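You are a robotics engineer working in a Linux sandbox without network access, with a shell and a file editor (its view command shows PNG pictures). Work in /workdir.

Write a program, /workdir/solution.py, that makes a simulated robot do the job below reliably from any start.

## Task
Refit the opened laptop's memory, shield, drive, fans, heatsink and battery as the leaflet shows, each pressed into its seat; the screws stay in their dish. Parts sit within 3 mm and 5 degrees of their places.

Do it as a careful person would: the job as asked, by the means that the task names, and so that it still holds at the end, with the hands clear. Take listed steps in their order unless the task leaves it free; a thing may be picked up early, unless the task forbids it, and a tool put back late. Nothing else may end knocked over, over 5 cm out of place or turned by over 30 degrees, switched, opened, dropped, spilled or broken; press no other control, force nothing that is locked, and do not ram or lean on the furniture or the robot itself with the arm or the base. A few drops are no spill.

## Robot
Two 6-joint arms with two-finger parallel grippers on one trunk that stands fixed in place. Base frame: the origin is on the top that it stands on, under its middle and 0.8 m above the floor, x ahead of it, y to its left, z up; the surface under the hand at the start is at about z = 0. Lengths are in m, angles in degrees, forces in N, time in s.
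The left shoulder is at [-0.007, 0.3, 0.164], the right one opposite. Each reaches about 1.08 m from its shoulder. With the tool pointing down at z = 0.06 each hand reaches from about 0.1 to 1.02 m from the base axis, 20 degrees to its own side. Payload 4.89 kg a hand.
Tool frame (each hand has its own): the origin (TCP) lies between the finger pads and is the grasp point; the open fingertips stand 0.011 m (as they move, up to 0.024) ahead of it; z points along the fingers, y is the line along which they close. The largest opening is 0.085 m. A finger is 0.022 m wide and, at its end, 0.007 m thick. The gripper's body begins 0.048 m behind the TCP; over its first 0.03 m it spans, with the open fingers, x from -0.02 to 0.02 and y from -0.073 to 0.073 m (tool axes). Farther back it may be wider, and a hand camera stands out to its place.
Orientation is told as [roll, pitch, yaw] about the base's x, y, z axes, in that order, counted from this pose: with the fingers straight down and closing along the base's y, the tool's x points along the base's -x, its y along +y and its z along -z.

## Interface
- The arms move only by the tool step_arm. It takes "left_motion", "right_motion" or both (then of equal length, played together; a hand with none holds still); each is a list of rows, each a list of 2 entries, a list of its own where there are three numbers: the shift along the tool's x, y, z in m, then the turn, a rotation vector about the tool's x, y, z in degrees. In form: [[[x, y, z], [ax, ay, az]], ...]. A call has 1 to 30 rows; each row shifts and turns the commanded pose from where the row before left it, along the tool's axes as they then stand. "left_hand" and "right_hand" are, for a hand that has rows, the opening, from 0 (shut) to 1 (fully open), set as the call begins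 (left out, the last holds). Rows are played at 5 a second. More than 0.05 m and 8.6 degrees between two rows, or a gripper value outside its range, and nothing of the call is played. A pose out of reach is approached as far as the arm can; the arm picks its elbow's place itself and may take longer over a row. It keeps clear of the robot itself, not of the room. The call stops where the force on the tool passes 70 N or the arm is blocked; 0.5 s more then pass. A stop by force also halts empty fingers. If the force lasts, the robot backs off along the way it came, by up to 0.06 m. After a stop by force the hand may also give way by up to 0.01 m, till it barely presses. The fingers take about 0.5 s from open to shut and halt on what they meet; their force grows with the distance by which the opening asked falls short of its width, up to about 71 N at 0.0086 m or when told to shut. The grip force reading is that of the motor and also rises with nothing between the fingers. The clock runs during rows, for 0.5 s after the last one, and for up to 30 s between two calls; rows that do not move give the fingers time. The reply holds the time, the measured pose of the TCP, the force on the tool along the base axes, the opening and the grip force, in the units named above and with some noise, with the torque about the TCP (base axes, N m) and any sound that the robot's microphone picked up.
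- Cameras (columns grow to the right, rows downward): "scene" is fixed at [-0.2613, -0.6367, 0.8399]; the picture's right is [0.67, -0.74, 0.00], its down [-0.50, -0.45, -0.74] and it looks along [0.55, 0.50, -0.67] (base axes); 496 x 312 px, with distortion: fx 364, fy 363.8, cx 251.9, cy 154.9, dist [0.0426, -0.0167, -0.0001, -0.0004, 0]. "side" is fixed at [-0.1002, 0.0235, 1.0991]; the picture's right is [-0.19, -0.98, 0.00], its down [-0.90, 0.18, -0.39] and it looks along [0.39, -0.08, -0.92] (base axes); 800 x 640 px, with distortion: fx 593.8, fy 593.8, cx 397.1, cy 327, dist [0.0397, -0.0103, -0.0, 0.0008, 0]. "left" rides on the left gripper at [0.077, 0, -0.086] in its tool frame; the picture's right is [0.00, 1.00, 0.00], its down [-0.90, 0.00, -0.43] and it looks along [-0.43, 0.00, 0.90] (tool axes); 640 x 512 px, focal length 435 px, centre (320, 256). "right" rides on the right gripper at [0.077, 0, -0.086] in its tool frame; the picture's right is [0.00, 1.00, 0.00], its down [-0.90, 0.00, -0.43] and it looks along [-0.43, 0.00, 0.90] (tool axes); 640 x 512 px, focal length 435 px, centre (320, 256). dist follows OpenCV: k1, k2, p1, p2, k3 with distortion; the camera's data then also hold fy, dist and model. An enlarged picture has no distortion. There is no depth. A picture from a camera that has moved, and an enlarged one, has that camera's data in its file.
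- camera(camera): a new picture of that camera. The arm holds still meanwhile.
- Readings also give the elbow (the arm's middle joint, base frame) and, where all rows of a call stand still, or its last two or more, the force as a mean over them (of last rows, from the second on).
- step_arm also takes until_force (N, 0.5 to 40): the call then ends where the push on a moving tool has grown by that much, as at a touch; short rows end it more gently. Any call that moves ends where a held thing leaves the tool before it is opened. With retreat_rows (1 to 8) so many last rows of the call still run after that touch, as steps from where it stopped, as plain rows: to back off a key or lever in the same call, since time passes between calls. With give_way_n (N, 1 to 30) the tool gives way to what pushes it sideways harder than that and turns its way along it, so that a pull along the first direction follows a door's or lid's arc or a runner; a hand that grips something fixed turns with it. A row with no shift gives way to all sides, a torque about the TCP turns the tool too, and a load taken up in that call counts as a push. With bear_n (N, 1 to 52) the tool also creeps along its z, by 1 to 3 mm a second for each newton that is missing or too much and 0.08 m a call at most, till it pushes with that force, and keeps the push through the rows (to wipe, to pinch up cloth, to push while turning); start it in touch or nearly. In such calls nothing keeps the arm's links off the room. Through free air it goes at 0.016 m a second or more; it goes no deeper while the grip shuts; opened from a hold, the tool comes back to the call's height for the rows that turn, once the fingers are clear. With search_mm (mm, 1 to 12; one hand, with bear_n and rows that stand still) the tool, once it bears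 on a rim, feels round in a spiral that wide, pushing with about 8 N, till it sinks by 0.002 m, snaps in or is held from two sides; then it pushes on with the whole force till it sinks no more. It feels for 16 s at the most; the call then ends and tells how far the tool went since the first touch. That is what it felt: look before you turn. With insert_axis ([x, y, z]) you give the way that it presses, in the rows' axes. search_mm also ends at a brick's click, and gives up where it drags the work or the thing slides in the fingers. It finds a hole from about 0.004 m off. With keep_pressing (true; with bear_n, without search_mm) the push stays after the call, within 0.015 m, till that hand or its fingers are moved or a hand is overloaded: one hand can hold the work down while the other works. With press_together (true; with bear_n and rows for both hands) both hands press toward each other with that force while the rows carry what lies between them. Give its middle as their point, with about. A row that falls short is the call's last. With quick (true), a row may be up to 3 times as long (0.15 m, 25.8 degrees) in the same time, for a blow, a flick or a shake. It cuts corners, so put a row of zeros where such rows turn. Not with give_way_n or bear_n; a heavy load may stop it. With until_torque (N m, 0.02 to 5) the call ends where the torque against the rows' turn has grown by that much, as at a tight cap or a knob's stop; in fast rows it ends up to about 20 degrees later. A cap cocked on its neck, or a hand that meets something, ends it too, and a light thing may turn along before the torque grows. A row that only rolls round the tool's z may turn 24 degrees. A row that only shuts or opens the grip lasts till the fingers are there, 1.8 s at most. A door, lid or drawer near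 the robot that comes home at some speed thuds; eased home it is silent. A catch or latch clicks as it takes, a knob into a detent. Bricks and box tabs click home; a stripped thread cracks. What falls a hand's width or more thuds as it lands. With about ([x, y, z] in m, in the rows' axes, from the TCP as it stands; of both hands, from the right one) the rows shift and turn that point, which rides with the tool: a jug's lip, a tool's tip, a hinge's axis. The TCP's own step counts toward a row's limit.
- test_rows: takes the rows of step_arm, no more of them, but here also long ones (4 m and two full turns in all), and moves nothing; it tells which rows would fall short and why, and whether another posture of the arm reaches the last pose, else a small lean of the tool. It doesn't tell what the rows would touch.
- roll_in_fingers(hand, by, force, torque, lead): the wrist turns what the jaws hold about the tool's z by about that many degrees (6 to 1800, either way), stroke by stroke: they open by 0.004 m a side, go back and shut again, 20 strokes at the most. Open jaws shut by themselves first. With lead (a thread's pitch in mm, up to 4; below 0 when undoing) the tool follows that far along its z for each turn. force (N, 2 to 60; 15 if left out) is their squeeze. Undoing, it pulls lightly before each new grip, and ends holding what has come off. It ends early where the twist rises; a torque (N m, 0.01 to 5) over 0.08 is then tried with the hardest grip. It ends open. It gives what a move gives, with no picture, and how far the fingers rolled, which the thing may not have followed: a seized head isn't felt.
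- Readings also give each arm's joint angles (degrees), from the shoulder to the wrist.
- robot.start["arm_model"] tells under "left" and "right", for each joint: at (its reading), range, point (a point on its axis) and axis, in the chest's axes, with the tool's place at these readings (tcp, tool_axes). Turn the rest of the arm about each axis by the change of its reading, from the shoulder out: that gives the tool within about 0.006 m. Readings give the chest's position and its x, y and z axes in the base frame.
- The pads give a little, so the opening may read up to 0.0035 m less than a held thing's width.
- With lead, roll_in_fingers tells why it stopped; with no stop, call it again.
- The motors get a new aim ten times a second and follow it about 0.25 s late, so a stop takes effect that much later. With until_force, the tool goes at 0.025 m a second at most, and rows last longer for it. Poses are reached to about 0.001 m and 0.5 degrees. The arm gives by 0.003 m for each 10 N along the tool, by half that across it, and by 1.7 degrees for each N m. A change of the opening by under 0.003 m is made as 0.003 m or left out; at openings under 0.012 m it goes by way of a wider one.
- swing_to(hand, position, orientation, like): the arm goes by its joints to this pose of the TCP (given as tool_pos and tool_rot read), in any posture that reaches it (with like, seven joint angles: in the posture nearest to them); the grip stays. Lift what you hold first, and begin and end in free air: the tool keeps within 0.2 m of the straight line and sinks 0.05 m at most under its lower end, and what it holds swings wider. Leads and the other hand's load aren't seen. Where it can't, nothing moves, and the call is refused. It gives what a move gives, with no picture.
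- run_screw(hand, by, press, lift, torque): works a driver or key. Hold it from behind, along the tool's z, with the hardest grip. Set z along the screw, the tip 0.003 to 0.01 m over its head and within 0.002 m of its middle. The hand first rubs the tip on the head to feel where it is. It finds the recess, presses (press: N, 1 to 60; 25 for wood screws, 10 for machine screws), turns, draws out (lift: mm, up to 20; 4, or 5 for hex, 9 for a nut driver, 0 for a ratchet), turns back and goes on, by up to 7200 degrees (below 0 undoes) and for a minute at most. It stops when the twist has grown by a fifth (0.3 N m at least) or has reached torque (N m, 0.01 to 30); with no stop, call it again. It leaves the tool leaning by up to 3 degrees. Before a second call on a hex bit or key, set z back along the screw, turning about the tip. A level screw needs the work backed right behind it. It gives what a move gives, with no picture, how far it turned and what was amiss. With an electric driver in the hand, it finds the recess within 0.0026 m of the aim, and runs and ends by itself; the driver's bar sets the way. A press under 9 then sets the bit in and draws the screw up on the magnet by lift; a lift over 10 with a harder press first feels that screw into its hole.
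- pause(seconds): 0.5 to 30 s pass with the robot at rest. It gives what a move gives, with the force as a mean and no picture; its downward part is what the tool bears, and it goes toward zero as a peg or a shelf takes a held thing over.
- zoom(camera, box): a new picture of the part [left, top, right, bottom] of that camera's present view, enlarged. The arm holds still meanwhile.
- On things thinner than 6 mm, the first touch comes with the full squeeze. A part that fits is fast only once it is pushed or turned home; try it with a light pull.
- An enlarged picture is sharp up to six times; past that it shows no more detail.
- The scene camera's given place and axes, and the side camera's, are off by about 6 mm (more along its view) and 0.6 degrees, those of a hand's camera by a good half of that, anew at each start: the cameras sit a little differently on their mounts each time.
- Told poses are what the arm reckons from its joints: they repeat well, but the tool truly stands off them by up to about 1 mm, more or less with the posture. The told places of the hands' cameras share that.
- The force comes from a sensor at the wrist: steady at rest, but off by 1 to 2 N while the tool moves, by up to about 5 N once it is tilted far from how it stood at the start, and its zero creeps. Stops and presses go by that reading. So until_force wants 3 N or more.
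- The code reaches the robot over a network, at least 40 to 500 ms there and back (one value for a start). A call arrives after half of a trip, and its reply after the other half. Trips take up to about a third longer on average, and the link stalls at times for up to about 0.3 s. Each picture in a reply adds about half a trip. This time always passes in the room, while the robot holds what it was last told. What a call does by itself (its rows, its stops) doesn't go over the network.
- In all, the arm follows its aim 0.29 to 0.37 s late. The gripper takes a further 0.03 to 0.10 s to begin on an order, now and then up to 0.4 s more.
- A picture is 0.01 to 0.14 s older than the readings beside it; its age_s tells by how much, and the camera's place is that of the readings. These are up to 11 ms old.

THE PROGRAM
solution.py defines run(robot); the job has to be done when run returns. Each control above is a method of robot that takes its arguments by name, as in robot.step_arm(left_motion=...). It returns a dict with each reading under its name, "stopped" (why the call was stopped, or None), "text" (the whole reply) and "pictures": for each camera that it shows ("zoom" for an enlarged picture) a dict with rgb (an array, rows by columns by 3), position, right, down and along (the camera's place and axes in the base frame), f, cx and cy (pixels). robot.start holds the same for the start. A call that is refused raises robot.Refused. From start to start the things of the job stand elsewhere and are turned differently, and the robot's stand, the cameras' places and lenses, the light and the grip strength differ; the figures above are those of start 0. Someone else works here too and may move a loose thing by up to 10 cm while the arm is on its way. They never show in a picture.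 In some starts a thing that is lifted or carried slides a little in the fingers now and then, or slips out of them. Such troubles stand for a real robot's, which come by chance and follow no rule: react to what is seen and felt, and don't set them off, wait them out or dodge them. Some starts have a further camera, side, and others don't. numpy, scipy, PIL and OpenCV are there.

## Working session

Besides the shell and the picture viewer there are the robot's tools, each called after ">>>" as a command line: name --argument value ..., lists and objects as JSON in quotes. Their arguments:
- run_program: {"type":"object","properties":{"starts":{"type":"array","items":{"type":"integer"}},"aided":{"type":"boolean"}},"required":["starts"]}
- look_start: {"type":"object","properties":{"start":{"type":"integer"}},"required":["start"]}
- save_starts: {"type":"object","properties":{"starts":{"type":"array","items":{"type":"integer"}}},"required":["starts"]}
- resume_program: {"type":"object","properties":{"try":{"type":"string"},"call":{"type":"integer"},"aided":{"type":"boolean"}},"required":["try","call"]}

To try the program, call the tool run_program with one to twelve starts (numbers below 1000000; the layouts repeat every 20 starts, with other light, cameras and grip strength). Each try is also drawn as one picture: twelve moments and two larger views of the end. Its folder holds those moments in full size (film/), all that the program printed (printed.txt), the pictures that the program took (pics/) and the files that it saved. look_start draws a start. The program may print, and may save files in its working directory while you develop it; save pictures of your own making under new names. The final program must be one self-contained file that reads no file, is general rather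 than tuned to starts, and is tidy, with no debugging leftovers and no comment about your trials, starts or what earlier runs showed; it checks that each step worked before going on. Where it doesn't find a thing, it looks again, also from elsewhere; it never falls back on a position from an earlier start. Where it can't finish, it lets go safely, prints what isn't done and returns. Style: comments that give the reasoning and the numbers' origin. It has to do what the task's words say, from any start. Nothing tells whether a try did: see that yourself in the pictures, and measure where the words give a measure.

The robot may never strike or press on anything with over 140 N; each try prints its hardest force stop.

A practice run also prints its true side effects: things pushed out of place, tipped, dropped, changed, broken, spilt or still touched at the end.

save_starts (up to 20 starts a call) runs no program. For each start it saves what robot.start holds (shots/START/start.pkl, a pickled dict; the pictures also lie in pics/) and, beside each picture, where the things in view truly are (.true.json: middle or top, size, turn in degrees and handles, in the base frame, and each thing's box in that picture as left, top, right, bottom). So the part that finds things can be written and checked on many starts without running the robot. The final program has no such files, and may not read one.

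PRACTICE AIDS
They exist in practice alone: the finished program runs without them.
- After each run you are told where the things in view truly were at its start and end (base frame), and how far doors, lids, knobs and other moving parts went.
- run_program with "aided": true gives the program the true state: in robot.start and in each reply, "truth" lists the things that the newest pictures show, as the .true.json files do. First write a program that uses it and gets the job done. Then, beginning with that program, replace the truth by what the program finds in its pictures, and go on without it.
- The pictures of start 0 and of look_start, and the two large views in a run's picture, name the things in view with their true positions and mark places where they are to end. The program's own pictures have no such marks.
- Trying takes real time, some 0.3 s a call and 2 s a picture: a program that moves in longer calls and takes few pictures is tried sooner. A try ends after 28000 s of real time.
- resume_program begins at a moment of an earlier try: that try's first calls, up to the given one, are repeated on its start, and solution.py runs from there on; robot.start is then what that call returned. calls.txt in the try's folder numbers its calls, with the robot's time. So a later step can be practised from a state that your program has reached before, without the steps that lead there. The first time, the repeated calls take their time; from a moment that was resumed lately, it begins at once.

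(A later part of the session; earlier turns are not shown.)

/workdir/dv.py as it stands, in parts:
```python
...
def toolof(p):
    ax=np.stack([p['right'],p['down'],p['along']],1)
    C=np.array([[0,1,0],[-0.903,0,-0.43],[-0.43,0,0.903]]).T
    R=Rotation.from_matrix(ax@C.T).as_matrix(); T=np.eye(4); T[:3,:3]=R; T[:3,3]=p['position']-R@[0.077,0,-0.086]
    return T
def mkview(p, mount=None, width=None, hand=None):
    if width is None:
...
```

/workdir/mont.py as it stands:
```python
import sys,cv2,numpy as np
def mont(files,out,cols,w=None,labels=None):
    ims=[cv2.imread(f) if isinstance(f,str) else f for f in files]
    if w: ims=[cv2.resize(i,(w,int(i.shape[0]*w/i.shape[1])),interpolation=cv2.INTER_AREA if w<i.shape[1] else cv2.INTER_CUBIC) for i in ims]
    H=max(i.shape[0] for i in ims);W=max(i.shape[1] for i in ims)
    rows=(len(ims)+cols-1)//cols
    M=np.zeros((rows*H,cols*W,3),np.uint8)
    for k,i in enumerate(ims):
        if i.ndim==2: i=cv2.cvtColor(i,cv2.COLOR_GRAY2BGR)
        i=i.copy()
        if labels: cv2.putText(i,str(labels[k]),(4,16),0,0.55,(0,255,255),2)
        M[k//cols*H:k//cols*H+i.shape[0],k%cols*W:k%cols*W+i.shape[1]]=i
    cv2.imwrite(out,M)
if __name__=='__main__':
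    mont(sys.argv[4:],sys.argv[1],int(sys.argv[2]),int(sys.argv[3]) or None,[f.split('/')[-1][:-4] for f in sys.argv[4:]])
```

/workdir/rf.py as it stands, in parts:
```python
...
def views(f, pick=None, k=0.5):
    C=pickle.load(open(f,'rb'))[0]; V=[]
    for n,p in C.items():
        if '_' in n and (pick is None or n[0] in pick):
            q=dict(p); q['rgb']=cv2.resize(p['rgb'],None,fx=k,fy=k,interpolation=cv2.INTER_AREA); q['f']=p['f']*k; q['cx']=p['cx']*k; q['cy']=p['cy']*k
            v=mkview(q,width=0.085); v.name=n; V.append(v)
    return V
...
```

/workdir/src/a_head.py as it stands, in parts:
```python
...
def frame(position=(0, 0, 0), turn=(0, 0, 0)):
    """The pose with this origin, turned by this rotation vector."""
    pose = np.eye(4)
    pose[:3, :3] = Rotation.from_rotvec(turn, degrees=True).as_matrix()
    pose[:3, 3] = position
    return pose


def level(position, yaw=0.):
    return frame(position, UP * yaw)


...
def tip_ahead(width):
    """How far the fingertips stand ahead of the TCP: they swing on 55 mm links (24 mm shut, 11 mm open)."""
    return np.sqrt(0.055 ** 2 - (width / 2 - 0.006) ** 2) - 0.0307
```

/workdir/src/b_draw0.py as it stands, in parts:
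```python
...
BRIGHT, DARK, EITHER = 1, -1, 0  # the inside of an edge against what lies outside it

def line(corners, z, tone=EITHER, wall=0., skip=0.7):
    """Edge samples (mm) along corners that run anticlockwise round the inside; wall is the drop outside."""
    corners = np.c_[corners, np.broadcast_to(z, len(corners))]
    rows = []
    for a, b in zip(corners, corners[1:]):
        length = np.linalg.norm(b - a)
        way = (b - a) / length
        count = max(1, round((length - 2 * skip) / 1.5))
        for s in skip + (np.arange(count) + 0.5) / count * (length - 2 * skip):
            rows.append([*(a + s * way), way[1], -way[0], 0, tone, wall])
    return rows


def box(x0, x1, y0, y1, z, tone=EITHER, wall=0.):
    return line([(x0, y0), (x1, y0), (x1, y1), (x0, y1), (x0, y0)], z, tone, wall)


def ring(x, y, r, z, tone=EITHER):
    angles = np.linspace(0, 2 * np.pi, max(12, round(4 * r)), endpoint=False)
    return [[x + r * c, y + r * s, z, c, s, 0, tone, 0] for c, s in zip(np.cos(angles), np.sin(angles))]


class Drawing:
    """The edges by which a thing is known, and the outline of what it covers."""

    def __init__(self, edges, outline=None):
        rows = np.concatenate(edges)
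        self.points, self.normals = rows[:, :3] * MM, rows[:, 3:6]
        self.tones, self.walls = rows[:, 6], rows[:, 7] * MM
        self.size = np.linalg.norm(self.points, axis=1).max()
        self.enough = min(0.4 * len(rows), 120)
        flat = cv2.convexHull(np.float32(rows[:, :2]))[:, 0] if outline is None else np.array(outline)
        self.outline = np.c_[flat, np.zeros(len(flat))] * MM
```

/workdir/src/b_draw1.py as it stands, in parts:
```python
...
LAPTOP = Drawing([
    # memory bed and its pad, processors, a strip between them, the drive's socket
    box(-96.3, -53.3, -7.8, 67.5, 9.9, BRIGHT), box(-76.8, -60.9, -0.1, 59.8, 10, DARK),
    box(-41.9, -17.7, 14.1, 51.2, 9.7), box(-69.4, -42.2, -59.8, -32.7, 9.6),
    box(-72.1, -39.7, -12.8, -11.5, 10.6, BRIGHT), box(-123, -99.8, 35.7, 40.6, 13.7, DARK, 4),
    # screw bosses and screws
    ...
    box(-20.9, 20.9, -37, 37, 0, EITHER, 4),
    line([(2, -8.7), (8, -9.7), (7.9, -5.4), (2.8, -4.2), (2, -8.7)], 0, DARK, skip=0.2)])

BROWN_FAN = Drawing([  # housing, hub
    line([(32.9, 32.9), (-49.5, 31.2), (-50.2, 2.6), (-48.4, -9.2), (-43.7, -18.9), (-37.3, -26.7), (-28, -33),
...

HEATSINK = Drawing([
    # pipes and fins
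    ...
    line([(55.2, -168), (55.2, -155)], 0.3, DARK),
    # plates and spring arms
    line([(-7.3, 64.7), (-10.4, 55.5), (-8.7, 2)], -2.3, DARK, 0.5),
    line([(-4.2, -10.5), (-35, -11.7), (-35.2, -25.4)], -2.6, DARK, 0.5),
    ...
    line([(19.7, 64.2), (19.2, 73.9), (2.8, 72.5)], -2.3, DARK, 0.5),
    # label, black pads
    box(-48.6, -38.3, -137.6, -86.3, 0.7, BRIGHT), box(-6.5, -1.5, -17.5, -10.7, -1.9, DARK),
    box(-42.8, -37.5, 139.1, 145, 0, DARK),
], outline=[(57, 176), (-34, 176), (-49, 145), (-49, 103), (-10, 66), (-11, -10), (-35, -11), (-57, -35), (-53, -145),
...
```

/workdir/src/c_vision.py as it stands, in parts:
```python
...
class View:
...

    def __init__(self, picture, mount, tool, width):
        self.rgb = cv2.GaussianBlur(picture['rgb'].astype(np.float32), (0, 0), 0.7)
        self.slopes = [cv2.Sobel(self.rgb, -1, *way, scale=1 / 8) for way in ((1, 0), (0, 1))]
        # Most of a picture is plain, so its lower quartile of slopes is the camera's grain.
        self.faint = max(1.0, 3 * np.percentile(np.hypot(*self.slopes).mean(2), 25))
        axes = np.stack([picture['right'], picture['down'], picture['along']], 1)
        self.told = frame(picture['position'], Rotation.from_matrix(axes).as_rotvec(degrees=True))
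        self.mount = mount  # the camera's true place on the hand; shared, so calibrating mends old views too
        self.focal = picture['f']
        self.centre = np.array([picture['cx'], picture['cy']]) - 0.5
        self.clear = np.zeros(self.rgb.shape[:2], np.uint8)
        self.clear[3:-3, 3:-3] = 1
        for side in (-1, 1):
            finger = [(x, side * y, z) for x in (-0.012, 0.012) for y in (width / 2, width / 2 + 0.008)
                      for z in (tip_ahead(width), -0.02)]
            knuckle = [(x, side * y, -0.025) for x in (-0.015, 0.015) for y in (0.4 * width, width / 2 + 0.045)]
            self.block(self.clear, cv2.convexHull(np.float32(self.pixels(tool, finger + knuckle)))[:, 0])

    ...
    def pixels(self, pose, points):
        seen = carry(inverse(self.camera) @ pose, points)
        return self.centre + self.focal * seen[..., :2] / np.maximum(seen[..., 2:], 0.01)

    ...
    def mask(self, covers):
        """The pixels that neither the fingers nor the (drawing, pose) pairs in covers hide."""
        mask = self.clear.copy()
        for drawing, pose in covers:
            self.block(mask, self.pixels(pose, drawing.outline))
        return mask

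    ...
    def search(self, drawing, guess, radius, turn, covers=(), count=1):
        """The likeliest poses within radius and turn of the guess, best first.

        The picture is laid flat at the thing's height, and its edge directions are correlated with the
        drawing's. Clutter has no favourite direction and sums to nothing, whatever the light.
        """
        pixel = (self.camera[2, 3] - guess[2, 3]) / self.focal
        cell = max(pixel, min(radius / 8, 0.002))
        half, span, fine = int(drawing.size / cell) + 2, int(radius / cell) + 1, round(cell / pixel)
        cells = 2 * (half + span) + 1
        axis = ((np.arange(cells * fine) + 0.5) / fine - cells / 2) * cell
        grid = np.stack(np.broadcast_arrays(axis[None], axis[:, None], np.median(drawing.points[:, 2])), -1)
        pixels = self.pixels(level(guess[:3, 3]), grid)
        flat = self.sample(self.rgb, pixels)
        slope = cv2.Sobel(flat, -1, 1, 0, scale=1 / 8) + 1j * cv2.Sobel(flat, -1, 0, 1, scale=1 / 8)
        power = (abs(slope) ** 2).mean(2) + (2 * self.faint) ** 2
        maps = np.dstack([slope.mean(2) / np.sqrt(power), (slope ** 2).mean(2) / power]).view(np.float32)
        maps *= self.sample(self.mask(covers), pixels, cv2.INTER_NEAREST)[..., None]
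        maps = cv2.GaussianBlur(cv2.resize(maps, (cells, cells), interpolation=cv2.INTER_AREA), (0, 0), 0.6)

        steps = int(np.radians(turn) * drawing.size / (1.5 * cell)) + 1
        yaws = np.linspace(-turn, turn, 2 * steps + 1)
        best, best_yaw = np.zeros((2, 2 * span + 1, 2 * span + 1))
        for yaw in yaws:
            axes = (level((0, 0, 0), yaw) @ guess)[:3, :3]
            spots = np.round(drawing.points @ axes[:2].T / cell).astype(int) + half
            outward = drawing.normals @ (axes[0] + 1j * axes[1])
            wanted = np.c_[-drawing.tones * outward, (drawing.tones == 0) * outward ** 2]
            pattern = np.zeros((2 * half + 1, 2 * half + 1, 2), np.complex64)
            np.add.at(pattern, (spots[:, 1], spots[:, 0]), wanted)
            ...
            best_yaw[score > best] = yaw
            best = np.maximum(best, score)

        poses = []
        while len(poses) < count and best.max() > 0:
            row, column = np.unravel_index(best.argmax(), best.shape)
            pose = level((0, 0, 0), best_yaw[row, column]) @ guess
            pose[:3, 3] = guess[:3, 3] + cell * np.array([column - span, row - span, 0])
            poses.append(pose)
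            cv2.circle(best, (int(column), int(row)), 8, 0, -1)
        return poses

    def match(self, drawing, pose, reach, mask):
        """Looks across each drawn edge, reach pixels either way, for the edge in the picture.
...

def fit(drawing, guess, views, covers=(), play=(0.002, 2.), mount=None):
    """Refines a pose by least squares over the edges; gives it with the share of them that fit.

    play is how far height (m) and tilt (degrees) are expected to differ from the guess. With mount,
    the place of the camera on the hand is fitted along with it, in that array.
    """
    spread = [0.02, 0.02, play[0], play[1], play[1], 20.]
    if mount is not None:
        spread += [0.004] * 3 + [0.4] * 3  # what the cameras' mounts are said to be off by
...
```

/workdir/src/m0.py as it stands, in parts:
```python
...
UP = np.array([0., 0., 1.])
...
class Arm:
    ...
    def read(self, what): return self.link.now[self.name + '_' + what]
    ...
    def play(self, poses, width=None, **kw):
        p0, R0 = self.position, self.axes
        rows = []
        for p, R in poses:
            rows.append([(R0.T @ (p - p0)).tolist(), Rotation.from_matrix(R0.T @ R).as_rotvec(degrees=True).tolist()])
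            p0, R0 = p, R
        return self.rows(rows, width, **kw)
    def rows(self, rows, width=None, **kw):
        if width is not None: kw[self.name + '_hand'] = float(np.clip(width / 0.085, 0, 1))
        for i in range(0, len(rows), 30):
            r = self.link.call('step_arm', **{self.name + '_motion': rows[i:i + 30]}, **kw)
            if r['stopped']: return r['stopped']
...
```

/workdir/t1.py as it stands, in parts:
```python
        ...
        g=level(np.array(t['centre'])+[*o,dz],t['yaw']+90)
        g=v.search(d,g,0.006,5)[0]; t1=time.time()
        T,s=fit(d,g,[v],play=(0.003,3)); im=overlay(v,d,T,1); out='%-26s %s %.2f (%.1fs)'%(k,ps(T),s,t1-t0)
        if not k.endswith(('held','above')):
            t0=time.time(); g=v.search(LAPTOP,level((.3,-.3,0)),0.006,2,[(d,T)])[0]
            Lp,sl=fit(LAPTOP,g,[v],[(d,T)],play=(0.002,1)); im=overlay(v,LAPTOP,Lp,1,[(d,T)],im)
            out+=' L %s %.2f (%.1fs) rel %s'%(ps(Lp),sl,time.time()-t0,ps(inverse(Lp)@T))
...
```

```bash
cd /workdir && python3 - <<'E'
s=open('src/b_draw0.py').read()
s=s.replace('''def line(corners, z, tone=EITHER, wall=0., skip=0.7):
    """Edge samples (mm) along corners that run anticlockwise round the inside; wall is the drop outside."""''','''def line(corners, z, tone=EITHER, wall=0., inset=0.):
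    """Edge samples (mm) along corners that run anticlockwise round the inside; wall is the drop outside."""''')
s=s.replace('''        count = max(1, round((length - 2 * skip) / 1.5))
        for s in skip + (np.arange(count) + 0.5) / count * (length - 2 * skip):
            rows.append([*(a + s * way), way[1], -way[0], 0, tone, wall])
''','''        outward = np.cross(way, UP)
        count = max(1, round((length - 2) / 1.5) + 1)
        for s in np.linspace(1, length - 1, count):  # 1.5 mm apart, and clear of the blurred corners
            rows.append([*(a + s * way - inset * outward), *outward, tone, wall])
''')
s=s.replace("corners = np.c_[corners, np.broadcast_to(z, len(corners))]","corners = np.c_[corners, np.full(len(corners), z)]")
s=s.replace('''class Drawing:''','''def fan(corners):
    """A fan's dark housing, the paler top plate just inside that, and the hub."""
    return [line(corners, 0, DARK, 6), line(corners, 0, BRIGHT, inset=0.9), ring(0, 0, 13.1, -0.5, BRIGHT)]


class Drawing:''').replace("        self.enough = min(0.4 * len(rows), 120)\n","")
open('src/b_draw0.py','w').write(s)
s=open('src/b_draw1.py').read()
s=s.replace(", 0, DARK, skip=0.2)",", 0, DARK)")
a=s.index('BROWN_FAN =');b=s.index('HEATSINK =')
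s=s[:a]+'''BROWN_FAN = Drawing(fan([
    (32.9, 32.9), (-49.5, 31.2), (-50.2, 2.6), (-48.4, -9.2), (-43.7, -18.9), (-37.3, -26.7), (-28, -33),
    (-18.2, -36.2), (-7, -37.4), (4.3, -36.2), (14.8, -32.3), (23.7, -26.2), (29.7, -18.7), (33.2, -10.3),
    (34.1, -2.3), (32.7, 6.3), (29.6, 12.4)]))

BLACK_FAN = Drawing(fan([
    (31, -17.6), (33.9, -12.4), (35.1, -4.4), (34.7, 4.2), (32.5, 13.5), (26.8, 24.4), (19.8, 30.8), (7.7, 35.6),
    (-4.5, 37.8), (-16.5, 36.8), (-28, 33.3), (-37.7, 26.7), (-45.1, 17.8), (-49.8, 7.8), (-51.2, -1.2),
    (-50.1, -10.9), (-50.4, -32), (32, -34.1)]))

'''+s[b:]
s=s.replace('''    # plates and spring arms
''','''    # the pipes' flat tops, which still show inside the dark laptop
    line([(8.5, 69.2), (10.2, -14.9), (8.8, -21.3), (4.6, -26.9), (-42.8, -55.2), (-48.7, -61.6), (-51.6, -70),
          (-51, -136.9), (-49, -146.8), (-41.7, -157.9), (-29.8, -165.6)], -0.6, BRIGHT),
    line([(-46.1, -85.5), (-46.3, -70.5), (-43.7, -63.5), (-38.9, -58.9), (7.7, -31), (13.2, -24.5), (15.8, -16.4),
          (14.3, 69.2)], -0.4, BRIGHT),
    line([(-12.5, -49), (-35.3, -62), (-40.7, -67.4), (-42.6, -74.7), (-42.3, -85.5)], -0.5, BRIGHT),
    line([(-28.6, -150.4), (-34.2, -144.7), (-36.5, -137.1), (-37.5, -73.3), (-34.8, -67.5), (-9.9, -53.1)],
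         -0.4, BRIGHT),
    line([(50.4, -162.9), (-23.1, -161.4)], -0.9, BRIGHT), line([(50.4, -154.3), (-23.1, -152.9)], -0.8, BRIGHT),
    line([(50.8, 171.7), (-22, 167.2)], 0.3, BRIGHT),
    # plates and spring arms
''').replace("    # label, black pads\n","    # label, black pads, copper ring\n").replace("box(-42.8, -37.5, 139.1, 145, 0, DARK),","box(-42.8, -37.5, 139.1, 145, 0, DARK), ring(27.6, 23.4, 3.5, -1, BRIGHT),")
open('src/b_draw1.py','w').write(s)

s=open('src/c_vision.py').read()
s=s.replace("def __init__(self, picture, mount, tool, width):","def __init__(self, picture, mount, hand, width):")
s=s.replace("for z in (tip_ahead(width), -0.02)]","for z in (-tip_ahead(width), 0.02)]").replace("(x, side * y, -0.025) for x","(x, side * y, 0.025) for x").replace("self.pixels(tool, finger","self.pixels(hand, finger")
s=s.replace('''        cell = max(pixel, min(radius / 8, 0.002))
''','''        cell = max(pixel, np.clip(radius / 8, drawing.size / 120, max(drawing.size / 40, 0.002)))
''')
s=s.replace('''            poses.append(pose)
''','''            # A wide search is coarse, too coarse to start a fit from.
            poses += self.search(drawing, pose, 2 * cell, 2 * (yaws[1] - yaws[0]), covers) if span > 16 else [pose]
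''').replace("yaws = np.linspace(-turn, turn, 2 * steps + 1)","yaws = np.linspace(-turn, turn, 2 * steps + 1)")
a=s.index('def fit(')
s=s[:a]+'''def fit(drawing, guess, views, covers=(), play=(0.002, 1.), whole=0.2):
    """Refines a pose by least squares over the edges; gives it with the share of them that fit.

    play is how far height (m) and tilt (degrees) are expected to differ from the guess. A few edges fit
    anywhere, so the share is counted out of at least the part whole of the drawing, in sight or not.
    """
    spread = [0.02, 0.02, play[0], play[1], play[1], 20.]
    masks = [view.mask(covers) for view in views]

    def posed(x):
        return guess @ frame(*np.split(x * spread, 2))

    def misses(x):
        pose = posed(x)
        return np.concatenate([((view.pixels(pose, points) - seen) * across).sum(1)[found]
                               for view, (points, seen, across, found) in zip(views, matches)])

    def costs(x):
        # Stray edges count less and less; neighbouring points err together, so ten count as one.
        miss = misses(x) / (0.3 * reach)
        return np.r_[miss / (1 + miss ** 2) ** 0.4 / np.sqrt(10), x]

    x = np.zeros(6)
    for reach in (6, 4, 3, 2, 2):
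        matches = [view.match(drawing, posed(x), reach, mask) for view, mask in zip(views, masks)]
        x = least_squares(costs, x, method='lm', max_nfev=50).x
    in_sight = sum(len(match[0]) for match in matches)
    return posed(x), (abs(misses(x)) < 1).sum() / max(in_sight, whole * len(drawing.points) * len(views))


def locate(drawing, guess, views, radius, turn, covers=(), **options):
    """The best fit near the guess, and its share: from the guess itself and from what a search turns up."""
    starts = [guess] + views[-1].search(drawing, guess, radius, turn, covers, count=2)
    return max((fit(drawing, start, views, covers, **options) for start in starts), key=lambda found: found[1])


'''
open('src/c_vision.py','w').write(s)
s=open('dv.py').read()
s=s.replace("    return T\n","    return T@np.diag([-1.,1,-1,1])\n",1)
open('dv.py','w').write(s)
s=open('t1.py').read()
s=s.replace("g=v.search(d,g,0.006,5)[0]; t1=time.time()\n        T,s=fit(d,g,[v],play=(0.003,3))","T,s=locate(d,g,[v],0.006,5); t1=time.time()")
s=s.replace("g=v.search(LAPTOP,level((.3,-.3,0)),0.006,2,[(d,T)])[0]\n            Lp,sl=fit(LAPTOP,g,[v],[(d,T)],play=(0.002,1))","Lp,sl=locate(LAPTOP,level((.3,-.3,.001)),[v],0.006,2,[(d,T)],play=(0.001,.2),whole=.1)")
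open('t1.py','w').write(s)
E
python3 t1.py | cut -c1-190; python3 - <<'E'
import pickle
S=pickle.load(open('/workdir/runs/023_start4/shots.pkl','rb')); print(S['heatsink_held']['reading'])
E
tail -3 runs/023_start4/calls.txt | cut -c1-300
```

```text
memory module_held         (234.42 121.08 62.03 | -0.32 0.11 0.07) 0.80 (0.1s)
memory module_hover        (225.55 -268.17 26.97 | -0.15 0.11 0.16) 0.61 (0.1s) L (299.13 -298.08 1.14 | 0.01 -0.02 0.04) 0.84 (0.5s) rel (-73.55 29.96 25.86 | -0.16 0.13 0.12)
memory module_touch        (225.83 -268.39 15.73 | -0.25 0.10 0.12) 0.59 (0.2s) L (299.03 -298.26 1.26 | 0.02 -0.03 0.05) 0.78 (0.6s) rel (-73.16 29.93 14.49 | -0.28 0.13 0.07)
memory module_free         (226.04 -268.22 14.44 | -0.04 0.01 -0.14) 0.79 (0.1s) L (299.14 -298.22 1.21 | 0.01 -0.01 0.04) 0.91 (0.4s) rel (-73.07 30.07 13.23 | -0.04 0.02 -0.18)
memory module_pressed      (226.43 -268.46 13.22 | 0.05 -0.10 -0.16) 0.83 (0.1s) L (299.23 -298.23 1.09 | 0.02 0.01 0.03) 0.94 (0.3s) rel (-72.78 29.82 12.11 | 0.03 -0.12 -0.20)
teal ssd_held              (202.39 25.64 63.54 | 0.30 0.28 89.94) 0.76 (0.2s)
teal ssd_hover             (188.82 -303.12 31.22 | 0.48 0.04 -0.02) 0.76 (0.2s) L (299.31 -298.13 0.97 | 0.08 -0.02 0.08) 0.69 (0.4s) rel (-110.49 -4.79 30.29 | 0.40 0.06 -0.10)
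teal ssd_touch             (188.85 -302.95 22.07 | 0.43 0.03 -0.06) 0.69 (0.2s) L (299.36 -298.02 1.09 | 0.11 -0.06 0.06) 0.61 (0.4s) rel (-110.49 -4.77 21.09 | 0.32 0.08 -0.13)
teal ssd_free              (188.47 -302.73 15.68 | 0.52 0.04 0.02) 0.90 (0.2s) L (299.23 -298.13 1.18 | 0.07 -0.06 0.06) 0.81 (0.3s) rel (-110.75 -4.47 14.63 | 0.46 0.11 -0.04)
teal ssd_pressed           (185.60 -302.56 13.61 | 0.09 0.02 -0.02) 0.90 (0.1s) L (296.36 -297.87 0.86 | 0.06 -0.05 0.07) 0.88 (0.3s) rel (-110.76 -4.54 12.84 | 0.03 0.07 -0.09)
memory shield_held         (169.95 120.51 60.19 | 0.12 -0.39 -0.07) 0.80 (0.2s)
memory shield_hover        (225.89 -268.55 25.87 | 0.21 -0.30 -0.01) 0.73 (0.2s) L (296.30 -298.23 1.17 | 0.00 -0.04 0.03) 0.89 (0.7s) rel (-70.38 29.71 24.73 | 0.21 -0.26 -0.04)
memory shield_touch        (225.53 -268.31 17.44 | 0.24 -0.48 0.08) 0.80 (0.2s) L (296.17 -298.09 1.29 | 0.01 -0.06 0.05) 0.80 (0.5s) rel (-70.60 29.84 16.22 | 0.23 -0.42 0.04)
memory shield_free         (224.19 -267.90 16.60 | 0.08 0.62 0.15) 0.86 (0.2s) L (296.08 -298.09 1.31 | 0.04 -0.02 0.04) 0.89 (0.4s) rel (-71.86 30.25 15.29 | 0.05 0.63 0.10)
memory shield_pressed      (222.96 -267.81 17.94 | 0.08 -1.09 0.08) 0.80 (0.2s) L (296.14 -297.88 1.18 | 0.05 -0.01 0.05) 0.90 (0.3s) rel (-73.15 30.15 16.75 | 0.03 -1.07 0.03)
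brown cooling fan_above    (203.62 320.36 22.20 | -0.12 0.28 -0.15) 0.94 (0.2s)
brown cooling fan_held     (203.54 320.72 56.16 | -0.12 -0.13 -0.56) 0.77 (0.3s)
brown cooling fan_hover    (283.18 -177.99 29.39 | -0.39 0.38 -0.45) 0.69 (0.2s) L (299.81 -297.94 1.75 | 0.03 -0.01 -0.07) 0.92 (0.5s) rel (-16.77 119.95 27.58 | -0.42 0.39 -0.38)
brown cooling fan_touch    (283.16 -178.14 16.38 | -0.12 -0.08 -0.38) 0.77 (0.3s) L (299.54 -297.90 1.71 | 0.03 -0.01 -0.01) 0.87 (0.5s) rel (-16.39 119.76 14.62 | -0.15 -0.07 -0.37)
brown cooling fan_free     (283.25 -178.15 17.04 | -0.16 0.08 -0.63) 0.78 (0.2s) L (299.66 -297.71 1.85 | -0.00 -0.02 -0.10) 0.93 (0.3s) rel (-16.61 119.53 15.20 | -0.15 0.10 -0.53)
brown cooling fan_pressed  (282.90 -179.13 16.05 | 0.02 0.15 -0.85) 0.73 (0.2s) L (299.36 -298.34 1.77 | -0.01 -0.01 -0.09) 0.88 (0.3s) rel (-16.65 119.18 14.30 | 0.02 0.17 -0.76)
black cooling fan_above    (203.97 220.51 21.91 | -0.05 0.12 -0.06) 0.94 (0.2s)
black cooling fan_held     (203.99 220.19 56.34 | -0.07 0.10 -0.64) 0.90 (0.2s)
black cooling fan_hover    (282.85 -413.64 30.93 | -0.15 0.26 -0.57) 0.75 (0.2s) L (300.66 -297.86 1.77 | -0.01 0.02 -0.03) 0.87 (0.5s) rel (-17.75 -115.80 29.14 | -0.14 0.24 -0.53)
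black cooling fan_touch    (283.42 -413.56 17.82 | -0.25 -0.05 -0.61) 0.68 (0.3s) L (300.61 -297.80 1.75 | -0.02 0.03 0.01) 0.85 (0.4s) rel (-17.22 -115.76 16.01 | -0.23 -0.08 -0.62)
black cooling fan_free     (283.01 -413.30 16.99 | -0.47 -0.14 -0.61) 0.71 (0.2s) L (300.33 -297.74 1.83 | 0.03 0.02 -0.03) 0.91 (0.4s) rel (-17.27 -115.56 15.22 | -0.50 -0.17 -0.58)
black cooling fan_pressed  (282.49 -413.55 16.09 | -0.44 -0.05 -0.55) 0.79 (0.2s) L (300.50 -297.94 1.81 | 0.01 0.03 -0.04) 0.92 (0.3s) rel (-17.93 -115.63 14.29 | -0.45 -0.08 -0.51)
heatsink_above             (341.81 181.16 19.29 | -0.64 -0.82 0.02) 0.82 (0.5s)
heatsink_held              (343.61 180.98 54.13 | -1.06 -0.29 -0.06) 0.73 (0.6s)
heatsink_hover             (262.25 -298.45 31.57 | 0.07 -0.16 0.14) 0.57 (0.6s) L (299.39 -298.29 0.99 | -0.01 0.00 0.10) 0.53 (0.4s) rel (-37.14 -0.10 30.58 | 0.08 -0.16 0.04)
heatsink_touch             (262.14 -298.26 20.65 | -0.06 -0.20 0.17) 0.56 (0.6s) L (299.21 -298.34 1.09 | 0.03 0.01 0.07) 0.37 (0.4s) rel (-37.08 0.13 19.56 | -0.09 -0.21 0.11)
heatsink_free              (261.91 -298.29 20.13 | -0.55 -0.18 0.24) 0.49 (0.4s) L (299.31 -298.27 1.14 | -0.02 -0.01 0.09) 0.82 (0.3s) rel (-37.40 0.03 19.00 | -0.53 -0.17 0.16)
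heatsink_pressed           (261.11 -299.14 15.70 | -0.47 0.04 -0.46) 0.50 (0.5s) L (299.22 -298.36 0.88 | -0.04 0.02 0.06) 0.77 (0.3s) rel (-38.12 -0.75 14.81 | -0.44 0.02 -0.51)
{'stopped': None, 'text': 'taken', 'time_s': 300.0, 'left_tool_pos': [0.2995, 0.0911, 0.0748], 'left_tool_rot': [0.2, 1.2, 90.4], 'left_contact_force': [0.1, -0.1, -1.3], 'left_mean force': [-0.07, 0.09, -1.3], 'left_torque': [-0.07, 0.07, -0.02], 'left_grip_width': 0.016, 'left_grasp_force': 48.3, 'left_joint angles': [34.1, -0.1, 0.0, 134.3, 134.7, 89.0, 124.4], 'left_elbow': [0.0549, 0.4148, 0.5889], 'right_tool_pos': [-0.2287, -0.7647, 0.2802], 'right_tool_rot': [-0.3, -0.2, -130.0], 'right_contact_force': [0.6, -0.4, -0.6], 'right_mean force': [0.6, -0.33, -0.48], 'right_torque': [0.05, 0.11, -0.01], 'right_grip_width': 0.0853, 'right_grasp_force': 0.1, 'right_joint angles': [-147.1, -7.9, 0.0, 107.2, 99.6, 90.2, -17.2], 'right_elbow': [0.1129, -0.3941, 0.585], "right joints allow a turn about the tool's z of": [190.0, -150.0], 'chest position': [0.0001, 0.0001, 0.1641], 'chest axes': [[1.0, 0.0, 0.0], [0.0, 1.0, 0.0], [0.0, 0.0, 1.0]], 'head pan, tilt': [-3.3, 63.2], 'arm_model': {'left': {'at': [30.44, -5.29, 0.0, 100.99, 95.69, 90.01, 30.42], 'range': [[-170.0, 170.0], [-95.0, 112.0], [0.0, 0.0], [2.0, 164.0], [-66.0, 273.0], [-170.0, 170.0], [-175.0, 175.0]], 'point': [[0.06, 0.42, 0.0], [-0.0099, 0.301, 0.0], [-0.0099, 0.301, 0.0], [0.0227, 0.4338, 0.4232], [0.3589, 0.2362, 0.3843], [0.2946, 0.1267, 0.3843], [0.3808, 0.0761, 0.2843]], 'axis': [[0.0, 0.0, -1.0], [0.5067, 0.8621, 0.0], [0.0, 0.0, 0.0], [0.5067, 0.8621, 0.0], [-0.5067, -0.8621, 0.0], [0.8621, -0.5067, -0.0001], [0.0, -0.0002, 1.0]], 'slides': [False, False, False, False, False, False, False], 'tcp': [0.3808, 0.0761, 0.1423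], 'tool_axes': [[-1.0, 0.0003, 0.0], [0.0003, 1.0, 0.0002], [0.0, 0.0002, -1.0]]}, 'right': {'at': [-9.37, -16.22, 0.0, 118.55, 102.27, 89.93, -9.28], 'range': [[-170.0, 170.0], [-95.0, 112.0], [0.0, 0.0], [2.0, 164.0], [-66.0, 273.0], [-170.0, 170.0], [-175.0, 175.0]], 'point': [[0.06, -0.42, 0.0], [0.0825, -0.2838, 0.0], [0.0825, -0.2838, 0.0], [-0.056, -0.3938, 0.4081], [0.3218, -0.4561, 0.3244], [0.3425, -0.3308, 0.3244], [0.4411, -0.3469, 0.2243]], 'axis': [[0.0, 0.0, 1.0], [0.1628, 0.9867, 0.0], [0.0, 0.0, 0.0], [0.1628, 0.9867, 0.0], [-0.1628, -0.9867, 0.0], [-0.9867, 0.1628, 0.0009], [-0.0007, 0.0014, -1.0]], 'slides': [False, False, False, False, False, False, False], 'tcp': [0.441, -0.3467, 0.0823], 'tool_axes': [[-1.0, 0.0015, 0.0007], [0.0015, 1.0, 0.0014], [-0.0007, 0.0014, -1.0]]}}, 'taken': '', '2.99 times; it has an f, cx and cy of its own': '', '3.00 times; it has an f, cx and cy of its own': '', 'stopped in row 1 (right hand)': 'the held thing left the tool; the commanded pose is now the measured one', 'stopped in row 25 (right hand)': "the force on the tool changed by as much as was asked; the commanded pose now lies on the row's line, as far along as the tool got", 'stopped in row 19 (right hand)': "the force on the tool changed by as much as was asked; the commanded pose now lies on the row's line, as far along as the tool got", 'stopped in row 6 (right hand)': "the force on the tool changed by as much as was asked; the commanded pose now lies on the row's line, as far along as the tool got", 'stopped in row 5 (right hand)': "the force on the tool changed by as much as was asked; the commanded pose now lies on the row's line, as far along as the tool got", "left joints allow a turn about the tool's z of": [300.0, -50.0]}
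268 381.8 s step_arm
269 383.7 s step_arm
270 383.9 s camera
```

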